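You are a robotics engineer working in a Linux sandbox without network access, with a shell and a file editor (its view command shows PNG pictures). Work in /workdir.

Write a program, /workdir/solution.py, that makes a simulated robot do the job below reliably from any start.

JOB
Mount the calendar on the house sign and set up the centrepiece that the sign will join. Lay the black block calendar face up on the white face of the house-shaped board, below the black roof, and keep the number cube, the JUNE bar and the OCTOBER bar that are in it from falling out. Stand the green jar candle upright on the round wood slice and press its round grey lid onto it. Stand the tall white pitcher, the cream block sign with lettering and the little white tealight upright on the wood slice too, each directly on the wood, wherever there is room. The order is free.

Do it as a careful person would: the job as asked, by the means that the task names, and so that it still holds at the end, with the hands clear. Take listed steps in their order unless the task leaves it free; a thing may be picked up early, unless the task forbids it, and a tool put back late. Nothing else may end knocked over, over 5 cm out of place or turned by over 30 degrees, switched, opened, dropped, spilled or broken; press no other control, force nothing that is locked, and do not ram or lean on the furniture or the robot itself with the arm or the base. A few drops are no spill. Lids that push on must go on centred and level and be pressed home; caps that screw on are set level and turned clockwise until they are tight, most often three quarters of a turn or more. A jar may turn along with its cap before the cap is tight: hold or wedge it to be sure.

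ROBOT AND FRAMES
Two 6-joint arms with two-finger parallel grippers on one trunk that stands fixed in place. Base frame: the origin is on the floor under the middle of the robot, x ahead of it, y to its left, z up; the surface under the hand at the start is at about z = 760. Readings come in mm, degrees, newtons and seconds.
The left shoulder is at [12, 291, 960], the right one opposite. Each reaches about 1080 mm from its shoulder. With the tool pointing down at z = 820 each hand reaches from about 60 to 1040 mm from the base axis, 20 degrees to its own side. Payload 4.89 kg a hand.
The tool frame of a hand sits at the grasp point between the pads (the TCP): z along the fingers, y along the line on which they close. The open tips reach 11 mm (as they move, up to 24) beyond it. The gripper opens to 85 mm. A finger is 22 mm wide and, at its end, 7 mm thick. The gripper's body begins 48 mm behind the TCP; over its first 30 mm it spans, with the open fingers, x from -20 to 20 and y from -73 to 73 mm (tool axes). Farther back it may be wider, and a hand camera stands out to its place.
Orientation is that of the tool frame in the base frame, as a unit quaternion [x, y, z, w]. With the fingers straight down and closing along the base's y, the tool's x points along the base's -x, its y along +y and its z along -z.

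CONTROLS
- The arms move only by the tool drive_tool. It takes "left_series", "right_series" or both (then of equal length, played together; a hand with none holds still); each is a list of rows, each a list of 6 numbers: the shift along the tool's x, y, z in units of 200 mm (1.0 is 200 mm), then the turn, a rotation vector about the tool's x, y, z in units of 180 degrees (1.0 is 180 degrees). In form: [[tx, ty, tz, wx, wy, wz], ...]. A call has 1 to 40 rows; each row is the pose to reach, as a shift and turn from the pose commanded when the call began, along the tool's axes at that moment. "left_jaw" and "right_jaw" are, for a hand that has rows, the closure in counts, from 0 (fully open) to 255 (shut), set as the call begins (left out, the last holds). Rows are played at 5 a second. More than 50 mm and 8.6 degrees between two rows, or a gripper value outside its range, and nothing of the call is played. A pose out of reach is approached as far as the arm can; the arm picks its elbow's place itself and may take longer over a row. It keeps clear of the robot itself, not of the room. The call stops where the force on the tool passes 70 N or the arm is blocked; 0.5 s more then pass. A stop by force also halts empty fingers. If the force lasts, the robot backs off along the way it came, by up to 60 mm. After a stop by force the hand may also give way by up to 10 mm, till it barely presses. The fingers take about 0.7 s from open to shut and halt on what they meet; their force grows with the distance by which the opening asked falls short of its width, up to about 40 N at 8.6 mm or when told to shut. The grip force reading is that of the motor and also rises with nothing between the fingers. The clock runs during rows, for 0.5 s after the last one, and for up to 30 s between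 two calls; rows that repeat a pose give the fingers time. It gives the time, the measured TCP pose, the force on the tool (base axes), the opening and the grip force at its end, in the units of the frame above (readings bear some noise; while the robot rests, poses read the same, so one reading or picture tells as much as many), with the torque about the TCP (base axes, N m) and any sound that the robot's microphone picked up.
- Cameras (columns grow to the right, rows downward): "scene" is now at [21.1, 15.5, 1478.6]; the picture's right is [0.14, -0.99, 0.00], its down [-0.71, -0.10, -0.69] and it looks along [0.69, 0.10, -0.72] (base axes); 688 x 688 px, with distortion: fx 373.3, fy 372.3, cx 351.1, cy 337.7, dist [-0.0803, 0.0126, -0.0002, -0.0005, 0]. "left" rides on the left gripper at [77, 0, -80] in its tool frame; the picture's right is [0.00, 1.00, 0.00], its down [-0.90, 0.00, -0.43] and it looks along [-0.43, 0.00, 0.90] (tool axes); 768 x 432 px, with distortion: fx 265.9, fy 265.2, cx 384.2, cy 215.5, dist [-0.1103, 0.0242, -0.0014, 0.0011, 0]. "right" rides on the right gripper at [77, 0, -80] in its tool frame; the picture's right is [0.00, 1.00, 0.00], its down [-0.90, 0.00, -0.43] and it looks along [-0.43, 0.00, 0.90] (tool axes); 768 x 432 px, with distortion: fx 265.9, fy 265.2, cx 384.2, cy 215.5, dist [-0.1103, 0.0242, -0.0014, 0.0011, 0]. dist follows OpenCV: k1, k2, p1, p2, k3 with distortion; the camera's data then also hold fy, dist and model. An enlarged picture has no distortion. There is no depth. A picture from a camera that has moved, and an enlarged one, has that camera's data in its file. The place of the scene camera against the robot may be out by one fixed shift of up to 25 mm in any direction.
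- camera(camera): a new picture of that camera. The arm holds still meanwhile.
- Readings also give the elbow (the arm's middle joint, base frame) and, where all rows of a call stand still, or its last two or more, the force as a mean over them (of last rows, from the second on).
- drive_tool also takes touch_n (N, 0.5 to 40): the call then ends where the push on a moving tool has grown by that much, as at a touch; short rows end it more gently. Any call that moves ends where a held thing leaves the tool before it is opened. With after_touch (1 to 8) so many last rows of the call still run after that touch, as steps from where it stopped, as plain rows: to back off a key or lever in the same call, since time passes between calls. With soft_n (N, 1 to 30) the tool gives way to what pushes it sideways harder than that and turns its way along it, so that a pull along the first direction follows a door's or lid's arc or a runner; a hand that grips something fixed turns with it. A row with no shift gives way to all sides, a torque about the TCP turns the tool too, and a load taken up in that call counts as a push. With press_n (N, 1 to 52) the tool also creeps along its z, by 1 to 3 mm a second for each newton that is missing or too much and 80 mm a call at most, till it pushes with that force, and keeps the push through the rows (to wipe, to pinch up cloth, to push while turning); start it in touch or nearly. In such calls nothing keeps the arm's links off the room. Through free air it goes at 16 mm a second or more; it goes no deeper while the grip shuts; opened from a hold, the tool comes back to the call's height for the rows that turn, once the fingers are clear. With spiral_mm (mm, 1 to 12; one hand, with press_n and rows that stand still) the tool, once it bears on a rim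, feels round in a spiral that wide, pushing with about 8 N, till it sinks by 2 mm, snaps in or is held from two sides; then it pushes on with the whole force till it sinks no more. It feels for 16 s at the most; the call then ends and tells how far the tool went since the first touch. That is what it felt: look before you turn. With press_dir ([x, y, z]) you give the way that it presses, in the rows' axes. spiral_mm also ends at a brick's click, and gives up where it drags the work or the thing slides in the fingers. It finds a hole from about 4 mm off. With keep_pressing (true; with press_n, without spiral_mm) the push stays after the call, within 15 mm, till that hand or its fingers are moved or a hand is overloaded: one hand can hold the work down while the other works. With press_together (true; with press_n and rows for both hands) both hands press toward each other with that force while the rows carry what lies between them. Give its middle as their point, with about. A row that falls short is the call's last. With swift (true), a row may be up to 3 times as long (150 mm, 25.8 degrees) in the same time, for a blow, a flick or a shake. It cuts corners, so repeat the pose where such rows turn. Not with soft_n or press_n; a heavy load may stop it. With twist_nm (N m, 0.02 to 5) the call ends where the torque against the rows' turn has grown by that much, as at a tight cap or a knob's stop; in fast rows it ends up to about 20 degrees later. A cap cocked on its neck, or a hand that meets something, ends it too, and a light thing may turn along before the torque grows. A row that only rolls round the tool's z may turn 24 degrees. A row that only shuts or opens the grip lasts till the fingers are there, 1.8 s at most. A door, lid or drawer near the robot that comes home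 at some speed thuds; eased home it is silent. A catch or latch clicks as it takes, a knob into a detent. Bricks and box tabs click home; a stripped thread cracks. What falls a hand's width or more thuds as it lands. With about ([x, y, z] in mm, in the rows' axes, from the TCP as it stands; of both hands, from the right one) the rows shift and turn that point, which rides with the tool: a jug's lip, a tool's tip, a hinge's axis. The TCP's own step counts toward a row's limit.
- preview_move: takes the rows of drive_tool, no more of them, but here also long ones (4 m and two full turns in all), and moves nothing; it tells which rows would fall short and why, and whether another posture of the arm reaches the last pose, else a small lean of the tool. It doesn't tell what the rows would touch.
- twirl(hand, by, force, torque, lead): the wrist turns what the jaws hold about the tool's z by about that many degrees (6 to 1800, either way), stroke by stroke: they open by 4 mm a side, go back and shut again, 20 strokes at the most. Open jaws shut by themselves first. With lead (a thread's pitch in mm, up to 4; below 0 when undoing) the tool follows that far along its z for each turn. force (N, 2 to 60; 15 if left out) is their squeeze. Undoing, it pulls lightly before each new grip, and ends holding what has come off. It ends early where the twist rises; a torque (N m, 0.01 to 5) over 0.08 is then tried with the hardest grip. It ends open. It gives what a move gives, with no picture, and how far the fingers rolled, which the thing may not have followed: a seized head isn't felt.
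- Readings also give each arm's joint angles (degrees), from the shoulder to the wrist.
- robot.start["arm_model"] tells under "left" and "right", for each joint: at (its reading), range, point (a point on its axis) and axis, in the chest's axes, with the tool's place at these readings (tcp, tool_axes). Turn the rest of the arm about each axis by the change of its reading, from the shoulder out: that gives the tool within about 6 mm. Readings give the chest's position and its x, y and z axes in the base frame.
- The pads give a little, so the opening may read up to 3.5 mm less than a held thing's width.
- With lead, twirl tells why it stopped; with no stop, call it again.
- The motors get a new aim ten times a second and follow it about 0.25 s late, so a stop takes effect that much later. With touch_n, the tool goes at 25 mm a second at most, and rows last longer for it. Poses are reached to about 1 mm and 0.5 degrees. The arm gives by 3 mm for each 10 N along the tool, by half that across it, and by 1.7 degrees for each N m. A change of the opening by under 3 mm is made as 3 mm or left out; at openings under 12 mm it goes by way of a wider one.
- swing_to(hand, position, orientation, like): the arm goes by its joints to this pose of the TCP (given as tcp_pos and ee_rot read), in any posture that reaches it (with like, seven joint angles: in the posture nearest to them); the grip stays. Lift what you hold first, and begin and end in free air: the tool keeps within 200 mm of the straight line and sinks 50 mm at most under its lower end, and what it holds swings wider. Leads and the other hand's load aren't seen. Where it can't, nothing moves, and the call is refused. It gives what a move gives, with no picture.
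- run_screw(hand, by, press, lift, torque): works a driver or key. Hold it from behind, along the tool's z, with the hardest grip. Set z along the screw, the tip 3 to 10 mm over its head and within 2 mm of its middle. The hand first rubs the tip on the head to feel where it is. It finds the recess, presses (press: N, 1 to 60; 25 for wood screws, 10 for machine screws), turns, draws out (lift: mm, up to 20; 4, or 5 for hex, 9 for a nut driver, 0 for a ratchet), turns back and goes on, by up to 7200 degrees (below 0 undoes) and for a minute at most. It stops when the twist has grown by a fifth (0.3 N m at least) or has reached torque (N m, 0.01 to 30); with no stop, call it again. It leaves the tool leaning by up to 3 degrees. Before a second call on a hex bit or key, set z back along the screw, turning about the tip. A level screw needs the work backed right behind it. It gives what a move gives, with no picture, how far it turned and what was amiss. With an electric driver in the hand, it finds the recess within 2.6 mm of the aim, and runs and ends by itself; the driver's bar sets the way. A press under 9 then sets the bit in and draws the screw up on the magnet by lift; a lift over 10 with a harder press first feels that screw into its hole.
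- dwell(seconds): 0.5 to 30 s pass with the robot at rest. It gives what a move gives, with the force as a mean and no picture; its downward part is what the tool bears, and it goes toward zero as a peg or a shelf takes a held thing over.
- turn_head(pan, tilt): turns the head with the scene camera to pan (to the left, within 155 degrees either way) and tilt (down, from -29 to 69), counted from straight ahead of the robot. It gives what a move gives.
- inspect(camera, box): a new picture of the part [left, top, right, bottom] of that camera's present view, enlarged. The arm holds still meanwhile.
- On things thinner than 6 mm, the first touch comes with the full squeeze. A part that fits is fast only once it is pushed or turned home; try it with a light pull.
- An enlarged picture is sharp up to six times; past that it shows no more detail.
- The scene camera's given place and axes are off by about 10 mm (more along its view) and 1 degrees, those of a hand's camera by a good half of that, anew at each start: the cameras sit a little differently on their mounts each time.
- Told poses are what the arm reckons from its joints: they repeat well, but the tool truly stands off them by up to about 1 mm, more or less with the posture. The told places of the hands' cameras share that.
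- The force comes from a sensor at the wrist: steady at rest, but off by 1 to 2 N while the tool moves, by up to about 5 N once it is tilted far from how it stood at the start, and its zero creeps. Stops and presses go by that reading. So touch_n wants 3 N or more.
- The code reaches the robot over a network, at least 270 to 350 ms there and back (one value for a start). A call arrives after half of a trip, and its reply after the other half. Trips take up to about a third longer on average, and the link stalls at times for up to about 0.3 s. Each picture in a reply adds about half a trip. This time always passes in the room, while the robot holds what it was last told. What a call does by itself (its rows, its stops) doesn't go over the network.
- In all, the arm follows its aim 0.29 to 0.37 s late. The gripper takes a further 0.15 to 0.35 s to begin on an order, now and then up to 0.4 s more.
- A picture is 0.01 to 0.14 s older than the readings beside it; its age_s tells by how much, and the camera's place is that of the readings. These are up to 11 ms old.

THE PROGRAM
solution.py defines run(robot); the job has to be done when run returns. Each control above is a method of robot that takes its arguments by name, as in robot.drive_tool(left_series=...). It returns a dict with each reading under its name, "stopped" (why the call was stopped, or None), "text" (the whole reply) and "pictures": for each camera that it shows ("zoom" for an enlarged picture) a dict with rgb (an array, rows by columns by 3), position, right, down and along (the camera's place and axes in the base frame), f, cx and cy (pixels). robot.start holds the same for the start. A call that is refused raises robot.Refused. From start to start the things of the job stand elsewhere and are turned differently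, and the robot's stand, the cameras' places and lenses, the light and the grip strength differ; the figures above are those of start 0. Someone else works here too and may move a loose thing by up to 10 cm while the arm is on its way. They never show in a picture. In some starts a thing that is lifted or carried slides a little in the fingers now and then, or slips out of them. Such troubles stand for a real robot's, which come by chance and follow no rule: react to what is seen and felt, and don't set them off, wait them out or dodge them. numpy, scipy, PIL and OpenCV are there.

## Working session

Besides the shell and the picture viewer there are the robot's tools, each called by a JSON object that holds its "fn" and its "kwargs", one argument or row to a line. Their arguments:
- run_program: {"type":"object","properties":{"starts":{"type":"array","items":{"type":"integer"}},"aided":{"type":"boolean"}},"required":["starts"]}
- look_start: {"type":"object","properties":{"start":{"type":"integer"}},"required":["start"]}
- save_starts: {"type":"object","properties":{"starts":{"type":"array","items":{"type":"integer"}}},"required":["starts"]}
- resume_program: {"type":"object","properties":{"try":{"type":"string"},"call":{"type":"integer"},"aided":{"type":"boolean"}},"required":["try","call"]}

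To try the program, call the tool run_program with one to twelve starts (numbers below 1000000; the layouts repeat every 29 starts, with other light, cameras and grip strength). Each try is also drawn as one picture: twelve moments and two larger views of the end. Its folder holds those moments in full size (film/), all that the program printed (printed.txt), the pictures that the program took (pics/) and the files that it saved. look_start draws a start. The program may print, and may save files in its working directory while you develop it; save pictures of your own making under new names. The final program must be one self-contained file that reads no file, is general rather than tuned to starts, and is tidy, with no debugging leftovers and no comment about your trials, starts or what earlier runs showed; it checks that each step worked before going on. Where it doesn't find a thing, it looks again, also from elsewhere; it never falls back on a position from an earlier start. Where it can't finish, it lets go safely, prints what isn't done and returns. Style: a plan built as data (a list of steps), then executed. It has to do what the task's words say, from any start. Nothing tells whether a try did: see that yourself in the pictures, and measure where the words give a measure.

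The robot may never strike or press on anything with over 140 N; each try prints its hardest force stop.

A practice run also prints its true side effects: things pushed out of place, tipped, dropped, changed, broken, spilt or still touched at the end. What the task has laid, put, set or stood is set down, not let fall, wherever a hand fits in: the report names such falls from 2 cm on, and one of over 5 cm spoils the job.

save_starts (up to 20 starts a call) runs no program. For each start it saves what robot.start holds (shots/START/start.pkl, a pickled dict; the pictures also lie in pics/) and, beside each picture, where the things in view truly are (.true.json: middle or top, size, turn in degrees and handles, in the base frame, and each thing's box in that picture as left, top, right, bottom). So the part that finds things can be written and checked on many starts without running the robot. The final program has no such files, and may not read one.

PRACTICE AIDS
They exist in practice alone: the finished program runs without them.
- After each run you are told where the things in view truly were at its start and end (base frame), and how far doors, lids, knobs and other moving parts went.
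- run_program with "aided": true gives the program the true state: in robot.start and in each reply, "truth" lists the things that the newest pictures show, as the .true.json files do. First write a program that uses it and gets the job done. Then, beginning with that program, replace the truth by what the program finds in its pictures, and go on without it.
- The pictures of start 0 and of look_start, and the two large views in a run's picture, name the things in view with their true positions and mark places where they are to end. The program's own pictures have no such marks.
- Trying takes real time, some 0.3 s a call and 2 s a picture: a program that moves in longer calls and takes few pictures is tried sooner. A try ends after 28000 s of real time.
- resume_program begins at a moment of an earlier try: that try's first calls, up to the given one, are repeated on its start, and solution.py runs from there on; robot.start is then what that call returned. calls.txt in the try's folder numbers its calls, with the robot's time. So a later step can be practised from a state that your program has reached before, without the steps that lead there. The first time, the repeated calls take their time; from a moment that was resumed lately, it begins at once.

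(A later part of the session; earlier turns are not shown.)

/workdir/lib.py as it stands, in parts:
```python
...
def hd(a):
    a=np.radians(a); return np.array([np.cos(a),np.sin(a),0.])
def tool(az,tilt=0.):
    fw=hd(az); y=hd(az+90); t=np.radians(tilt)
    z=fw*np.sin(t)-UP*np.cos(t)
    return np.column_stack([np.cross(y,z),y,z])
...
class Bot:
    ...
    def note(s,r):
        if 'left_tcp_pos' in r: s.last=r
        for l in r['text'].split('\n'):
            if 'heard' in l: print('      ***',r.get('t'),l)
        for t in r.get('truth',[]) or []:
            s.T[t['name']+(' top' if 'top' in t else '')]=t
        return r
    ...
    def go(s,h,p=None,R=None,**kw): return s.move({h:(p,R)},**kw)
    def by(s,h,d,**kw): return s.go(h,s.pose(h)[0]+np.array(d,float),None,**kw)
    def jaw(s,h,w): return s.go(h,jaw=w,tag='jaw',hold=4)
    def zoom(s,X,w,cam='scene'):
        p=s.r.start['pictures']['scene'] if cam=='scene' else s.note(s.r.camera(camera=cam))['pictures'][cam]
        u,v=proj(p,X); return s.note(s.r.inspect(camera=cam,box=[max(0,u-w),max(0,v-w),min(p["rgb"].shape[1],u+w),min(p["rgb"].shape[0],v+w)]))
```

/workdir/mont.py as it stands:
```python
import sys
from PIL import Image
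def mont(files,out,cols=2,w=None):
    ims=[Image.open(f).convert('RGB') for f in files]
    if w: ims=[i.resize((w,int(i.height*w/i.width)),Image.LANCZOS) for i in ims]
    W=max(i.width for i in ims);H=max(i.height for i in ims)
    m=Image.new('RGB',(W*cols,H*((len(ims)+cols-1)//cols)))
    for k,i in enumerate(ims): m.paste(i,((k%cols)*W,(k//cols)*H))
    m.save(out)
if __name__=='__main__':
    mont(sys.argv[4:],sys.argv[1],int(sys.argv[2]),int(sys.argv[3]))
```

View /tmp/a.png

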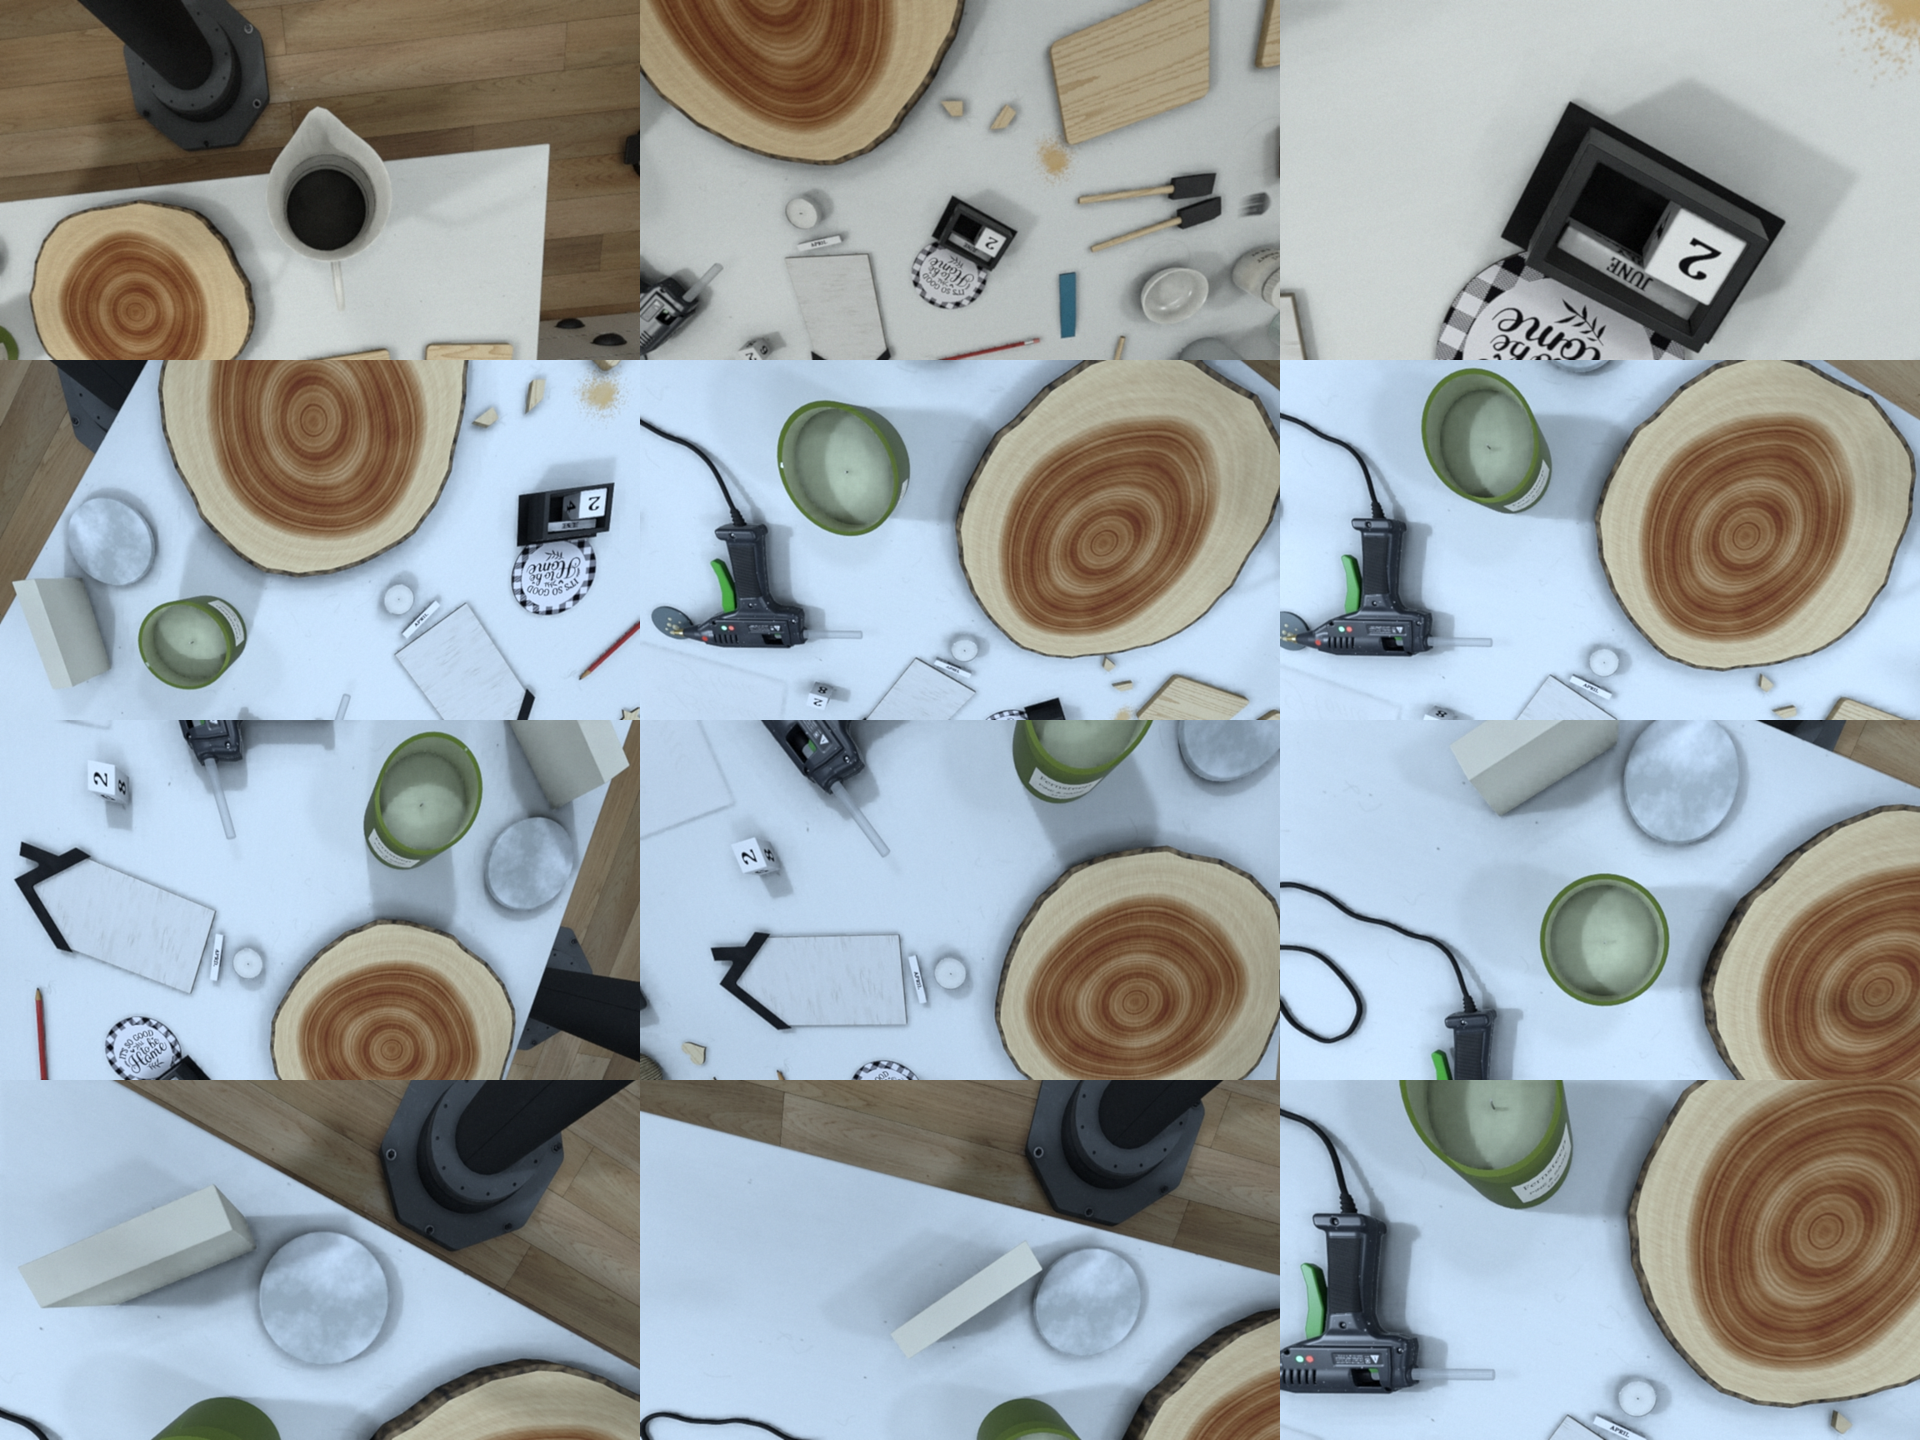

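View /tmp/b.png

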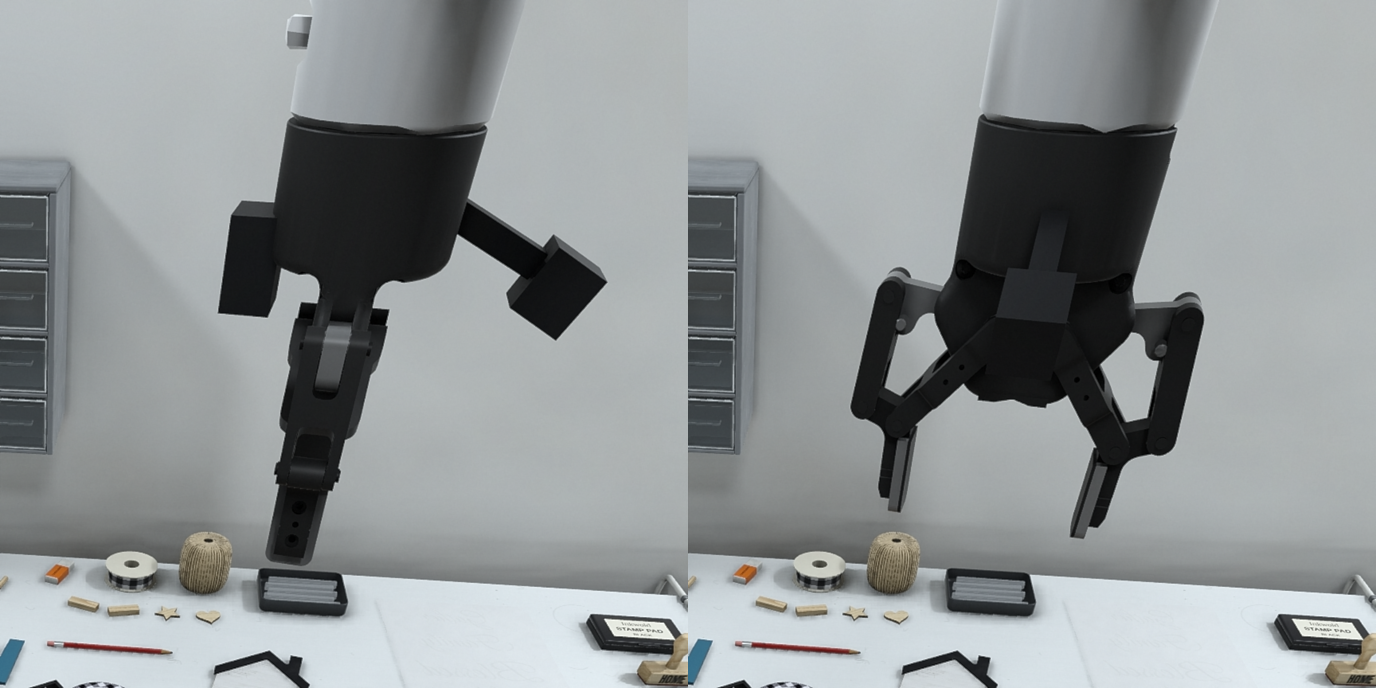

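```bash
cd /workdir
cat > vis.py <<'E'
import numpy as np, cv2
from scipy.spatial.transform import Rotation as Rot
from scipy.optimize import least_squares
from scipy import ndimage
class View:
    def __init__(s,pic,fix=np.zeros(6)):
        s.pic=pic; s.rgb=pic['rgb']
        told=np.column_stack([pic['right'],pic['down'],pic['along']]); u,_,vt=np.linalg.svd(told); told=u@vt
        s.R=told@Rot.from_rotvec(fix[3:],degrees=True).as_matrix(); s.c=np.asarray(pic['position'],float)+told@fix[:3]
        s.K=np.array([[pic['f'],0,pic['cx']],[0,pic.get('fy',pic['f']),pic['cy']],[0,0,1.]]); s.dist=np.asarray(pic.get('dist',np.zeros(5)),float)
    def pixels(s,X):
        d=(np.asarray(X,float)-s.c)@s.R; z=np.maximum(d[...,2],1e-3); x,y=d[...,0]/z,d[...,1]/z
        k1,k2,p1,p2,k3=s.dist; r2=x*x+y*y; g=1+r2*(k1+r2*(k2+r2*k3))
        u=x*g+2*p1*x*y+p2*(r2+2*x*x); v=y*g+p1*(r2+2*y*y)+2*p2*x*y
        return np.stack([s.K[0,0]*u+s.K[0,2],s.K[1,1]*v+s.K[1,2]],-1)
    def local(s,uv):
        n=cv2.undistortPointsIter(np.asarray(uv,float).reshape(-1,1,2),s.K,s.dist,None,None,(cv2.TERM_CRITERIA_COUNT,30,0)).reshape(-1,2)
        n=np.c_[n,np.ones(len(n))]; return n/np.linalg.norm(n,axis=1)[:,None]
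    def ground(s,uv,z):
        d=s.local(uv)@s.R.T; return s.c+d*((z-s.c[2])/d[:,2])[:,None]
    def ortho(s,centre,z,half,res=1.,yaw=0):
        t=np.arange(-half,half+res/2,res); a,b=np.meshgrid(t,-t); c,n=np.cos(np.radians(yaw)),np.sin(np.radians(yaw))
        X=np.stack([centre[0]+a*c-b*n,centre[1]+a*n+b*c,np.full_like(a,z)],-1); uv=s.pixels(X).astype(np.float32)
        return cv2.remap(s.rgb,uv[...,0],uv[...,1],cv2.INTER_CUBIC)
def calibrate(pics,full=False):
    sift=cv2.SIFT_create(1500,contrastThreshold=0.02); views=[View(p) for p in pics]; F=[]
    for v in views:
        g=cv2.cvtColor(v.rgb,cv2.COLOR_RGB2GRAY); k,d=sift.detectAndCompute(g,None)
        F.append((v.local(np.array([p.pt for p in k])-0.25),d))
    I,J,A,B=[],[],[],[]
    for i in range(len(views)):
        for j in range(i):
            for m,n in cv2.BFMatcher().knnMatch(F[i][1],F[j][1],k=2):
                if m.distance<0.8*n.distance: I.append(i);J.append(j);A.append(F[i][0][m.queryIdx]);B.append(F[j][0][m.trainIdx])
    I,J,A,B=map(np.array,(I,J,A,B))
    def gaps(fix):
        vs=[View(p,fix) for p in pics]; R=np.array([v.R for v in vs]); c=np.array([v.c for v in vs])
        a=np.einsum('nij,nj->ni',R[I],A); b=np.einsum('nij,nj->ni',R[J],B); n=np.cross(a,b); s=np.linalg.norm(n,axis=1)
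        w=c[J]-c[I]; t=(np.cross(w,b)*n).sum(1)/s**2
        return (w*n).sum(1)/s, c[I][:,2]+t*a[:,2], s
    g,z,s=gaps(np.zeros(6)); keep=(abs(g)<30)&(z>700)&(z<900)&(s>0.1)
    fix=np.zeros(6)
    for sc in (3,0.5):
        r=least_squares(lambda f:np.r_[gaps(f)[0][keep],f[:3]/8*.5,f[3:]/1*.5],fix,loss='cauchy',f_scale=sc); fix=r.x
    g,z,s=gaps(fix); good=keep&(abs(g)<1)
    if full: return fix,good.sum(),keep.sum(),np.median(abs(g[keep])),np.sqrt(np.diag(np.linalg.inv(r.jac.T@r.jac)))*0.5,z[good]
    return fix
E
cat > /tmp/c.py <<'E'
import sys; sys.path.insert(0,'/workdir')
import pickle,time; from vis import *
np.set_printoptions(precision=2,suppress=True,linewidth=200)
for s in (0,3,4):
    out,T=pickle.load(open(f'/workdir/runs/014_start{s}/data.pkl','rb'))
    for h in ('left','right'):
        for tags in (('cal',),('calz',),('all',)):
            t=time.time()
            pics=[p for hh,t_,p,_ in out if hh==h and (t_ in tags or (tags==('all',) and t_.endswith('z') and 'big' not in t_))]
            if tags==('cal',):
                pics=[dict(p,rgb=p['rgb'][:260]) for p in pics]
            fix,n,k,med,sd,z=calibrate(pics,True)
            hh,e=np.histogram(z,np.arange(740,800,1))
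            print(s,h,tags,fix,n,k,round(med,2),sd,'peaks',e[np.argsort(-hh)[:4]],round(time.time()-t,1))
E
python3 /tmp/c.py
```

```text
0 left ('cal',) [-1.87 -0.45  2.14 -0.77  0.04 -0.53] 365 457 0.35 [0.41 1.32 2.39 0.15 0.06 0.05] peaks [784 783 785 782] 0.7
0 left ('calz',) [-1.94 -0.93  5.39 -0.7   0.08 -0.71] 943 1031 0.19 [0.29 0.64 1.58 0.06 0.05 0.08] peaks [784 783 785 771] 0.9
0 left ('all',) [-2.1   0.75 -5.34 -0.84 -0.02 -0.32] 1980 2214 0.28 [0.14 0.24 0.16 0.03 0.02 0.01] peaks [784 785 786 783] 1.6
0 right ('cal',) [-1.23 -4.14 15.26 -0.15  0.    0.21] 189 263 0.5 [0.66 1.64 5.44 0.14 0.1  0.11] peaks [782 783 781 780] 0.9
0 right ('calz',) [-1.59 -1.23  5.19 -0.08  0.12 -0.23] 614 736 0.24 [0.43 0.89 2.54 0.09 0.08 0.1 ] peaks [783 784 782 785] 0.9
0 right ('all',) [-0.89  0.87 -8.58 -0.26 -0.02  0.01] 2552 3146 0.28 [0.14 0.17 0.13 0.02 0.02 0.01] peaks [784 785 783 786] 2.3
3 left ('cal',) [ 5.01 -0.41  0.76 -0.58  0.7  -0.05] 252 373 0.54 [0.52 1.18 3.   0.1  0.07 0.06] peaks [786 785 789 784] 0.5
3 left ('calz',) [ 4.42  1.95 -1.09 -0.32  0.73  0.05] 450 557 0.34 [0.44 1.1  3.11 0.09 0.08 0.13] peaks [785 786 784 787] 0.8
3 left ('all',) [ 5.06  0.8  -1.56 -0.49  0.6   0.18] 831 1039 0.31 [0.17 0.26 0.29 0.04 0.02 0.01] peaks [785 786 784 764] 1.4
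3 right ('cal',) [ 6.48 -0.58 -2.    0.8   0.14 -0.5 ] 225 298 0.38 [0.91 1.62 3.61 0.14 0.13 0.11] peaks [783 782 784 785] 0.5
3 right ('calz',) [ 5.93  1.81 -4.69  1.05  0.21 -0.67] 910 1024 0.18 [0.42 0.67 1.7  0.05 0.07 0.08] peaks [783 784 782 786] 0.7
3 right ('all',) [ 5.55  0.3   0.25  1.02  0.25 -0.57] 3908 4455 0.2 [0.14 0.15 0.12 0.02 0.02 0.01] peaks [783 784 782 785] 1.7
4 left ('cal',) [-6.73 -3.46 10.48  0.52 -0.16 -0.51] 279 381 0.44 [0.54 1.56 4.23 0.12 0.07 0.09] peaks [784 783 785 786] 0.6
4 left ('calz',) [-7.1  -0.66  3.99  0.7  -0.2  -0.32] 687 831 0.3 [0.42 0.93 2.79 0.06 0.08 0.13] peaks [784 785 783 786] 0.8
4 left ('all',) [-7.61  0.23 -1.48  0.63 -0.13 -0.23] 1312 1600 0.35 [0.19 0.28 0.19 0.04 0.02 0.01] peaks [785 786 784 764] 1.4
4 right ('cal',) [-3.31  0.39  2.21 -0.21  0.15  0.88] 227 300 0.47 [0.71 1.44 3.63 0.14 0.1  0.11] peaks [784 783 785 782] 0.5
4 right ('calz',) [-2.6  -1.74  5.1  -0.39  0.04  0.77] 688 799 0.21 [0.45 0.84 2.13 0.08 0.07 0.08] peaks [784 783 785 782] 0.8
4 right ('all',) [-2.75 -0.74 -5.54 -0.61  0.05  0.76] 4005 4549 0.23 [0.11 0.1  0.13 0.01 0.02 0.01] peaks [784 785 783 786] 2.1
```

```bash
cd /workdir; cat > /tmp/g.py <<'E'
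import sys; sys.path.insert(0,'/workdir')
import pickle,time; from vis import *
from PIL import Image,ImageDraw
D={}
for s in (0,3,4):
    out,T=pickle.load(open(f'/workdir/runs/014_start{s}/data.pkl','rb'))
    fx={h:calibrate([p for hh,t,p,_ in out if hh==h and t.endswith('z') and 'big' not in t]) for h in ('left','right')}
    D[s]=([(h,t,View(p,fx[h])) for h,t,p,_ in out],T)
pickle.dump(D,open('/workdir/D.pkl','wb'))
E
python3 /tmp/g.py; cat > grid.py <<'E'
import sys; sys.path.insert(0,'/workdir')
import pickle; from vis import *
from PIL import Image,ImageDraw
def grid(v,c,z,half,res,yaw,gamma=1,step=10):
    o=v.ortho(c,z,half,res,yaw); o=(255*(o/255.)**gamma).astype(np.uint8); im=Image.fromarray(o); d=ImageDraw.Draw(im)
    for a in range(-(half//step)*step,half+1,step):
        for b in range(-(half//step)*step,half+1,step):
            x,y=(a+half)/res,(half-b)/res; d.ellipse([x-1,y-1,x+1,y+1],fill=(255,0,0) if a and b else (0,0,255))
        if a%20==0: d.text(((a+half)/res-6,0),str(a),fill=(255,0,255)); d.text((0,(half-a)/res-5),str(a),fill=(255,0,255))
    return im
def save(ims,cols,f='/tmp/a.png'):
    W=max(i.width for i in ims);H=max(i.height for i in ims); m=Image.new('RGB',(W*cols,H*((len(ims)+cols-1)//cols)))
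    for k,i in enumerate(ims): m.paste(i,((k%cols)*W,(k//cols)*H))
    m.save(f)
E
cat > /tmp/g2.py <<'E'
import sys; sys.path.insert(0,'/workdir')
from grid import *
D=pickle.load(open('/workdir/D.pkl','rb'))
V,T=D[0]; t=T['block calendar']
v=[v for h,n,v in V if n=='block calendarbigz'][0]; v2=[v for h,n,v in V if n=='block calendarz'][0]
print(v.c)
save([grid(v,t['centre'],793,85,.25,t['yaw'],.5),grid(v,t['centre'],763,85,.25,t['yaw'],.5),grid(v2,t['centre'],763,85,.25,t['yaw'],.7)],3)
E
python3 /tmp/g2.py
```

```text
[ 771.95430932  188.59022018 1205.21289022]
```

View /tmp/a.png

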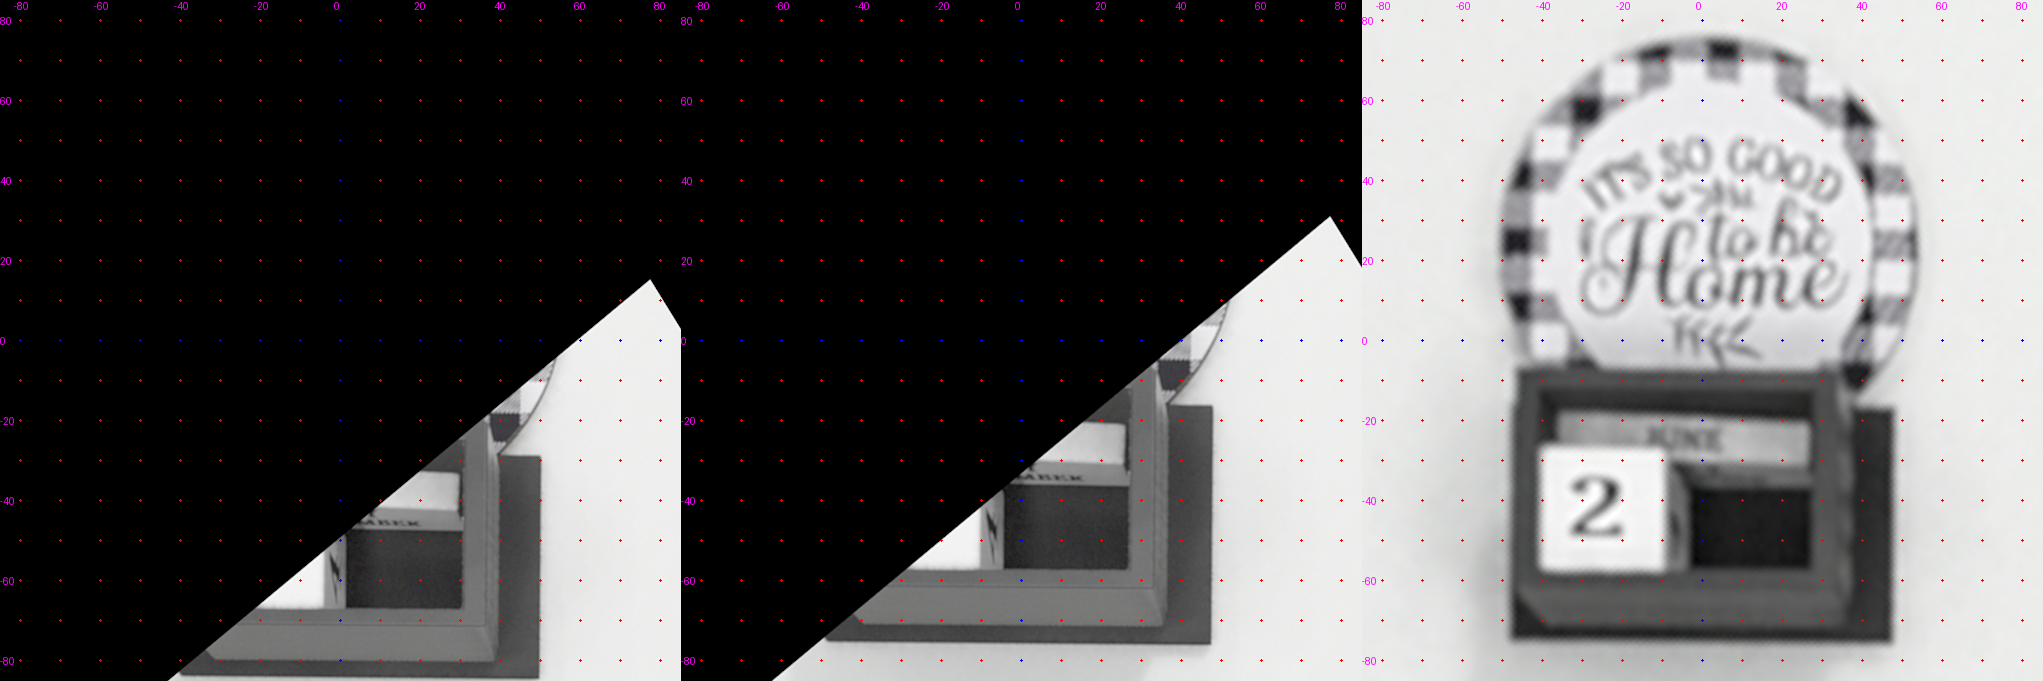

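```bash
cd /workdir; cat > /tmp/g2.py <<'E'
import sys,json; sys.path.insert(0,'/workdir')
from grid import *
D=pickle.load(open('/workdir/D.pkl','rb'))
out,T=pickle.load(open('/workdir/runs/014_start0/data.pkl','rb'))
fx={h:calibrate([p for hh,t,p,_ in out if hh==h and t.endswith('z') and 'big' not in t]) for h in ('left','right')}
def load(n,h):
    p=json.load(open(f'/workdir/runs/003_start0/pics/{n}_zoom.json')); p['rgb']=np.array(Image.open(f'/workdir/runs/003_start0/pics/{n}_zoom.png').convert('RGB')); return View(p,fx[h])
V,T=D[0]; t=T['block calendar']; hs=T['house sign front top']; pt=T['white pitcher']
g=lambda V,n:[v for h,m,v in V if m==n+'z'][0]
V4,T4=D[4]
save([grid(load('007','left'),t['centre'],793,85,.27,t['yaw'],.5),grid(load('014','right'),hs['top'],765,160,.5,hs['yaw'],1),grid(g(V4,'white pitcher'),T4['white pitcher']['centre'],1015,95,.3,T4['white pitcher']['yaw'],1.3),
 grid(load('007','left'),t['centre'],763,85,.27,t['yaw'],.7),grid(g(V,'white pitcher'),pt['centre'],1015,95,.3,pt['yaw'],1.3),grid(load('011','left'),pt['centre'],1015,95,.3,pt['yaw'],1.3)],3)
E
python3 /tmp/g2.py
```

```text
(no output)
```

View /tmp/a.png

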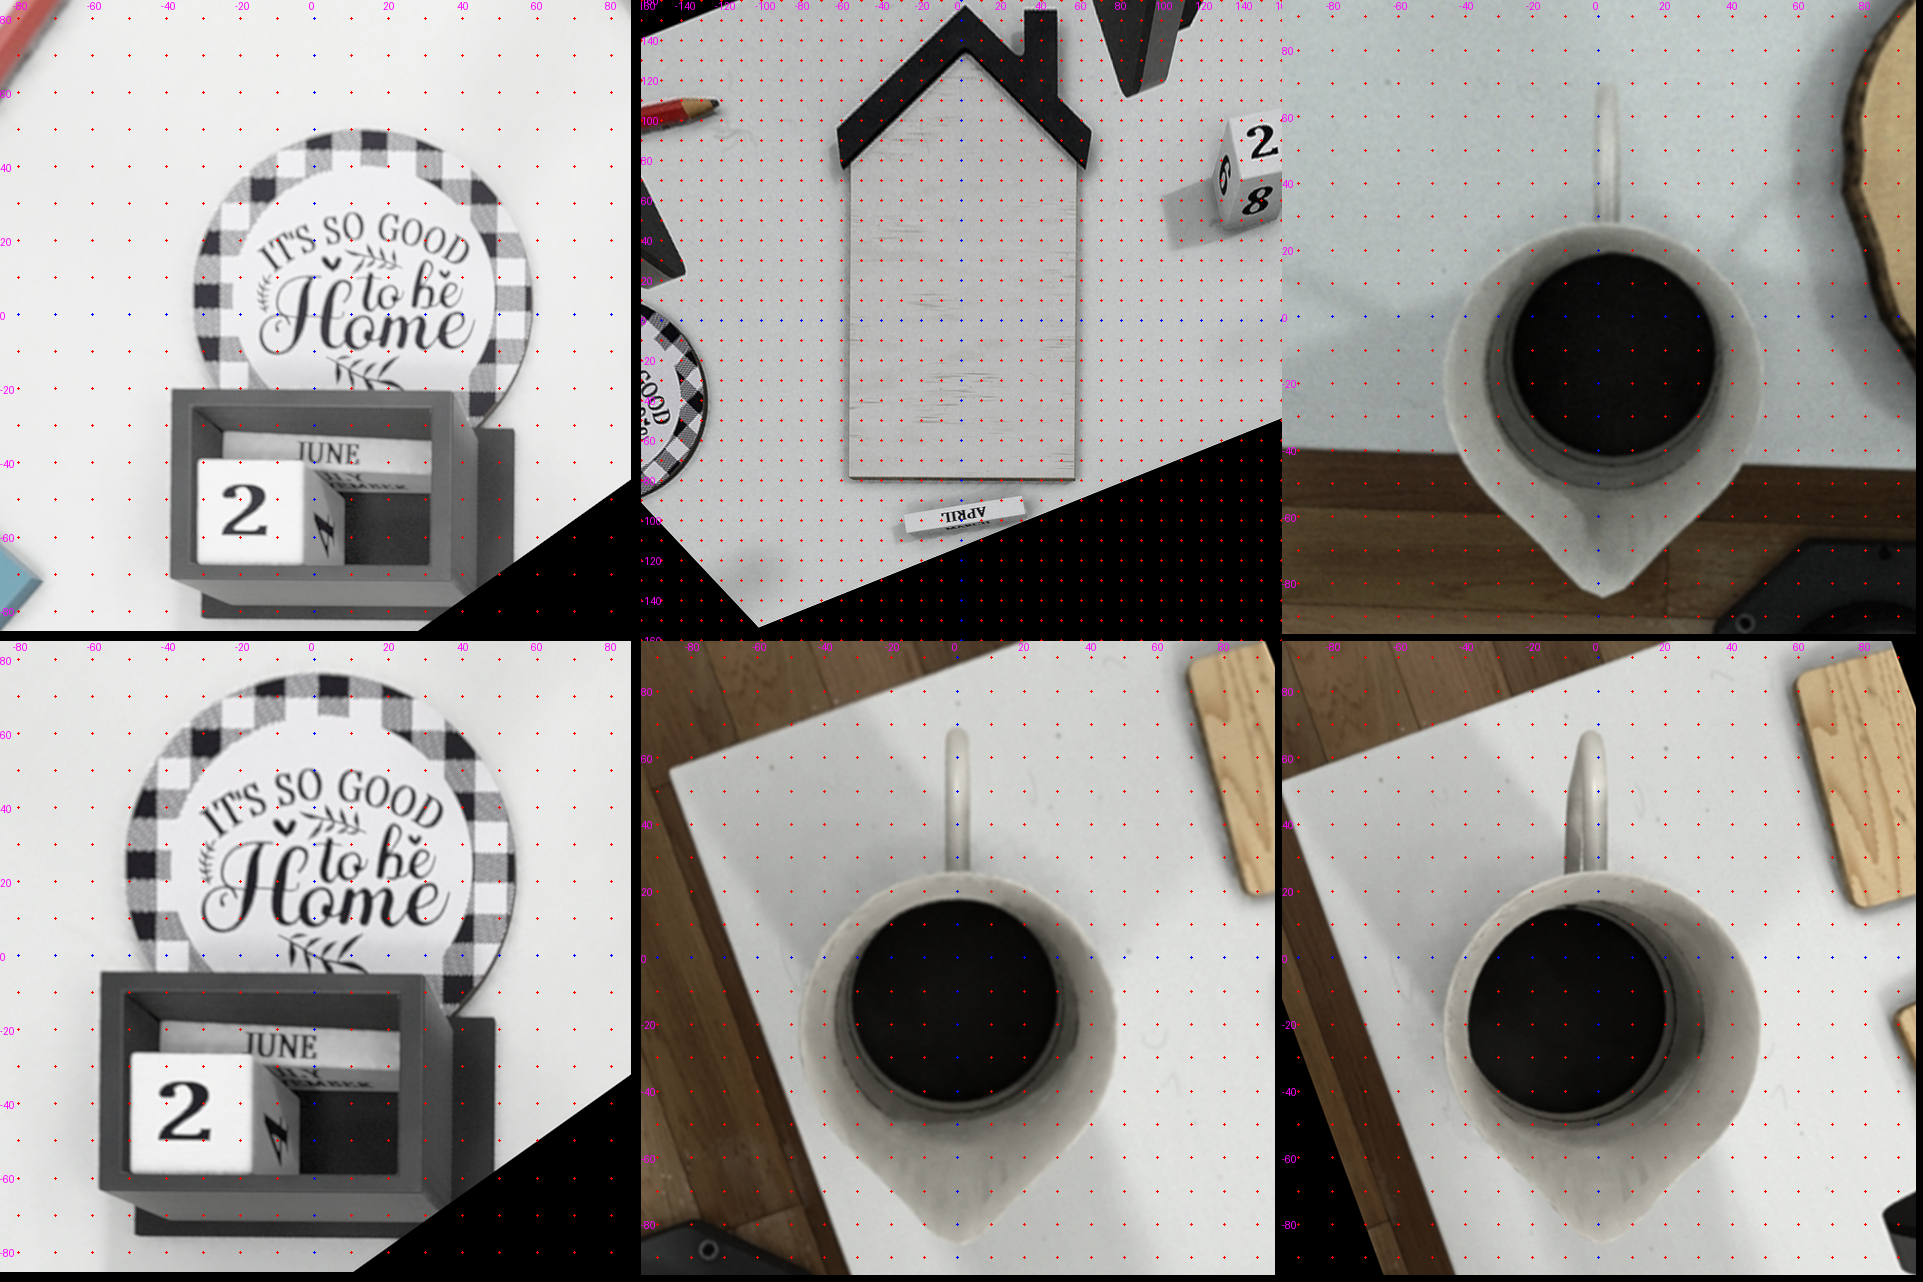

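```bash
cd /workdir
cat > solution.py <<'E'
import sys; sys.path.insert(0,'/workdir')
from lib import *
def run(robot):
    b=Bot(robot); T=b.T
    def tr(n): b.note(robot.camera(camera='scene')); t=T[n]; print('   ',n,t['centre'],t['yaw'],t['tilt'],t['foot_top_z'])
    t=T['white pitcher']; ax=np.array(t['centre'])-21*hd(t['yaw']+90)
    g=ax+45*hd(t['yaw']+180); R=tool(t['yaw']-90)
    b.go('left',[g[0],g[1],1110],R,jaw=40); b.go('left',[g[0],g[1],1005],touch_n=5,step=5)
    b.zoom([ax[0],ax[1],920],75)
    b.jaw('left',0); tr('white pitcher')
    b.by('left',[0,0,35],step=6,hold=3); tr('white pitcher'); b.zoom([ax[0],ax[1],940],80)
    b.by('left',[0,-100,0],step=15,hold=3); tr('white pitcher')
    b.by('left',[0,100,0],step=15,hold=3); tr('white pitcher')
    b.by('left',[0,0,-45],touch_n=7,step=3); tr('white pitcher')
    b.jaw('left',40); b.by('left',[0,0,80]); tr('white pitcher')
    t=T['block calendar']; c=np.array(t['centre'])-46*hd(t['yaw']+90); R=tool(t['yaw']+90,30)
    b.go('left',[750,150,1050],R,jaw=75); b.go('left',[c[0],c[1],850],R); b.zoom([c[0],c[1],790],100,'left')
    p=np.array([c[0],c[1],782])-R[:,2]*10
    b.go('left',p+[0,0,45]); b.go('left',p,touch_n=5,step=4); b.jaw('left',0); tr('block calendar'); b.zoom([c[0],c[1],790],58)
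    b.by('left',[0,0,40],step=6,hold=3); tr('block calendar')
    b.go('left',[620,-30,p[2]+40],tool(0,30),step=20,turn=4,hold=2); tr('block calendar');  b.zoom([620,-30,830],58)
    b.by('left',[0,0,-25],touch_n=4,step=3); tr('block calendar'); b.jaw('left',75); b.by('left',[0,0,60]); tr('block calendar')
E
```

```text
(no output)
```

{"fn": "run_program", "kwargs": {
  "starts": [0],
  "aided": true
}}

```text
start 0: the program ran to its end; ended at 62 s after 36 calls; force stops 0; side effects: calendar is still touched; picture: runs/015_start0/film.png
truly, at the start (base frame, mm): block calendar middle [954.0, 70.0, 777.0], turned -145.0 degrees; house sign front top [965.0, -137.0, 765.0], turned -102.0 degrees; jar candle middle [650.0, -290.0, 804.0], turned -90.0 degrees; wood slice top [620.0, -30.0, 785.0], turned -90.0 degrees; white pitcher middle [559.0, 436.0, 890.0], turned -20.0 degrees; block sign middle [634.0, -417.0, 797.0], turned 149.0 degrees; tealight middle [739.0, -255.0, 768.0], turned 113.0 degrees; glue gun trigger middle [865.0, -428.0, 776.0], turned to -0.0 degrees (shut 0.0, open 17.0); glue gun middle [863.0, -439.0, 776.0], turned -67.0 degrees; candle lid middle [510.0, -290.0, 767.0], turned -90.0 degrees; loaded glue stick middle [884.0, -312.0, 776.0], slid to 0.0 (shut 0.0, open 126.0); wood slice middle [623.0, -30.0, 772.0], turned -90.0 degrees; glue gun cord middle [785.0, -609.0, 768.0]; wood offcut middle [769.0, 91.0, 764.0], turned -105.0 degrees; drip tile middle [959.0, -502.0, 762.0], turned -67.0 degrees; wood offcut middle [795.0, 143.0, 764.0], turned -50.0 degrees
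truly, at the end (base frame, mm): block calendar middle [660.0, -33.0, 838.0], turned -90.0 degrees; jar candle middle [650.0, -290.0, 804.0], turned -90.0 degrees; wood slice top [620.0, -30.0, 785.0], turned -90.0 degrees; block sign middle [634.0, -417.0, 797.0], turned 149.0 degrees; tealight middle [739.0, -255.0, 768.0], turned 113.0 degrees; low digit cube middle [616.0, -14.0, 861.0], turned -90.0 degrees; month bar middle [633.0, -31.0, 853.0], turned -90.0 degrees; month bar middle [628.0, -32.0, 844.0], turned -90.0 degrees; wood slice middle [623.0, -30.0, 772.0], turned -90.0 degrees; wood offcut middle [769.0, 91.0, 764.0], turned -105.0 degrees; wood offcut middle [795.0, 143.0, 764.0], turned -50.0 degrees; month bar middle [869.0, -118.0, 765.0], turned 87.0 degrees; candle lid middle [510.0, -290.0, 767.0], turned -90.0 degrees; glue gun trigger middle [865.0, -428.0, 776.0], turned to -0.0 degrees (shut 0.0, open 17.0); glue gun middle [863.0, -439.0, 776.0], turned -67.0 degrees; loaded glue stick middle [884.0, -312.0, 776.0], slid to 0.0 (shut 0.0, open 126.0)
truly, parts that move: glue gun trigger turns from 0 (shut) to 17 (open) degrees: -0 at the start, -0 to -0 on the way, -0 at the end; loaded glue stick slides from 0 (shut) to 126 (open) mm: 0 at the start, 0 to 0 on the way, 0 at the end
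10.3, 330.5, 1040.6] F=[-0.6, 0.2, -3.0] T=[0.0, 0.02, 0.01] w=5.9 g=38.6 stop=None
    white pitcher [547.0, 339.0, 922.0] -20.0 6 [786.0, 1058.0]
move           t=23.4 left p=[510.1, 430.7, 1040.3] F=[-0.5, 0.0, -3.3] T=[0.02, 0.0, 0.01] w=5.9 g=39.2 stop=None
    white pitcher [547.0, 439.0, 922.0] -20.0 6 [786.0, 1058.0]
move           t=27.0 left p=[510.3, 431.3, 1013.6] F=[-0.7, -0.1, -1.7] T=[0.0, 0.03, 0.03] w=5.9 g=38.6 stop=stopped in row 12 (left hand): the force on the tool changed by as much as 
    white pitcher [547.0, 439.0, 895.0] -20.0 5 [759.0, 1031.0]
jaw            t=30.0 left p=[510.2, 431.4, 1013.6] F=[-1.3, 0.3, 0.3] T=[-0.02, -0.09, 0.02] w=40.0 g=0.7 stop=None
move           t=31.6 left p=[510.6, 431.2, 1093.3] F=[-0.4, 0.1, -0.3] T=[-0.03, -0.04, -0.01] w=40.0 g=0.0 stop=None
    white pitcher [534.0, 443.0, 890.0] -19.0 0 [760.0, 1021.0]
move           t=35.6 left p=[749.0, 148.7, 1050.1] F=[0.8, -0.9, 0.0] T=[0.12, 0.09, -0.02] w=74.8 g=0.1 stop=None
move           t=38.6 left p=[929.1, 107.5, 851.3] F=[0.2, -0.6, 0.6] T=[0.12, 0.04, 0.01] w=74.8 g=0.0 stop=None
move           t=40.7 left p=[925.1, 112.2, 835.6] F=[0.2, -0.7, 0.3] T=[0.14, 0.03, 0.01] w=74.8 g=0.1 stop=None
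move           t=43.4 left p=[924.7, 112.0, 808.5] F=[0.3, -0.9, -0.3] T=[0.14, 0.05, 0.01] w=75.9 g=3.0 stop=stopped in row 10 (left hand): the force on the tool changed by as much as 
jaw            t=45.8 left p=[924.9, 112.0, 809.0] F=[0.3, -0.7, 0.4] T=[0.09, 0.05, -0.02] w=75.9 g=36.2 stop=None
    block calendar [953.0, 70.0, 778.0] -145.0 1 [760.0, 797.0]
move           t=49.7 left p=[924.5, 111.9, 849.7] F=[0.5, -0.9, -0.7] T=[0.13, 0.07, -0.01] w=75.9 g=36.1 stop=None
    block calendar [953.0, 70.0, 819.0] -145.0 1 [800.0, 837.0]
move           t=54.9 left p=[620.3, -31.0, 831.3] F=[0.9, 0.3, 3.7] T=[0.26, -0.12, -0.03] w=75.9 g=36.1 stop=None
    block calendar [672.0, -32.0, 802.0] -90.0 0 [785.0, 819.0]
move           t=57.2 left p=[620.0, -31.1, 831.3] F=[-0.1, -0.1, 1.5] T=[0.04, -0.01, 0.01] w=75.9 g=36.4 stop=stopped in row 3 (left hand): the force on the tool changed by as much as w
    block calendar [672.0, -32.0, 802.0] -90.0 0 [785.0, 819.0]
jaw            t=59.6 left p=[620.0, -31.1, 831.5] F=[-0.3, -0.1, 0.1] T=[0.07, -0.02, 0.02] w=75.9 g=3.3 stop=None
move           t=61.0 left p=[620.1, -31.1, 890.5] F=[-0.5, 0.2, -0.4] T=[-0.01, -0.03, -0.03] w=75.9 g=3.5 stop=None
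    block calendar [660.0, -33.0, 839.0] -90.0 27 [789.0, 888.0]
```

```bash
cd /workdir; head -8 runs/015_start0/printed.txt | cut -c1-150; python3 mont.py /tmp/a.png 4 500 $(ls runs/015_start0/pics/*zoom.png | sed -n '1p;2p;4p;5p')
```

```text
move           t=4.7 left p=[509.1, 431.8, 1109.6] F=[-0.3, -0.3, -0.1] T=[0.05, -0.06, -0.01] w=40.0 g=0.0 stop=None
move           t=9.9 left p=[509.8, 431.5, 1005.3] F=[-0.3, 0.4, 0.0] T=[-0.05, -0.03, 0.03] w=40.0 g=0.0 stop=None
jaw            t=12.9 left p=[510.6, 431.0, 1007.1] F=[1.5, -0.1, 3.4] T=[-0.28, -0.92, 0.04] w=7.3 g=39.0 stop=None
    white pitcher [555.0, 437.0, 892.0] -20.0 1 [760.0, 1023.0]
move           t=16.1 left p=[510.6, 431.3, 1040.3] F=[-0.4, 0.2, -3.5] T=[0.0, 0.04, -0.01] w=5.9 g=39.1 stop=None
    white pitcher [547.0, 440.0, 922.0] -20.0 6 [786.0, 1058.0]
move           t=20.0 left p=[510.3, 330.5, 1040.6] F=[-0.6, 0.2, -3.0] T=[0.0, 0.02, 0.01] w=5.9 g=38.6 stop=None
    white pitcher [547.0, 339.0, 922.0] -20.0 6 [786.0, 1058.0]
```

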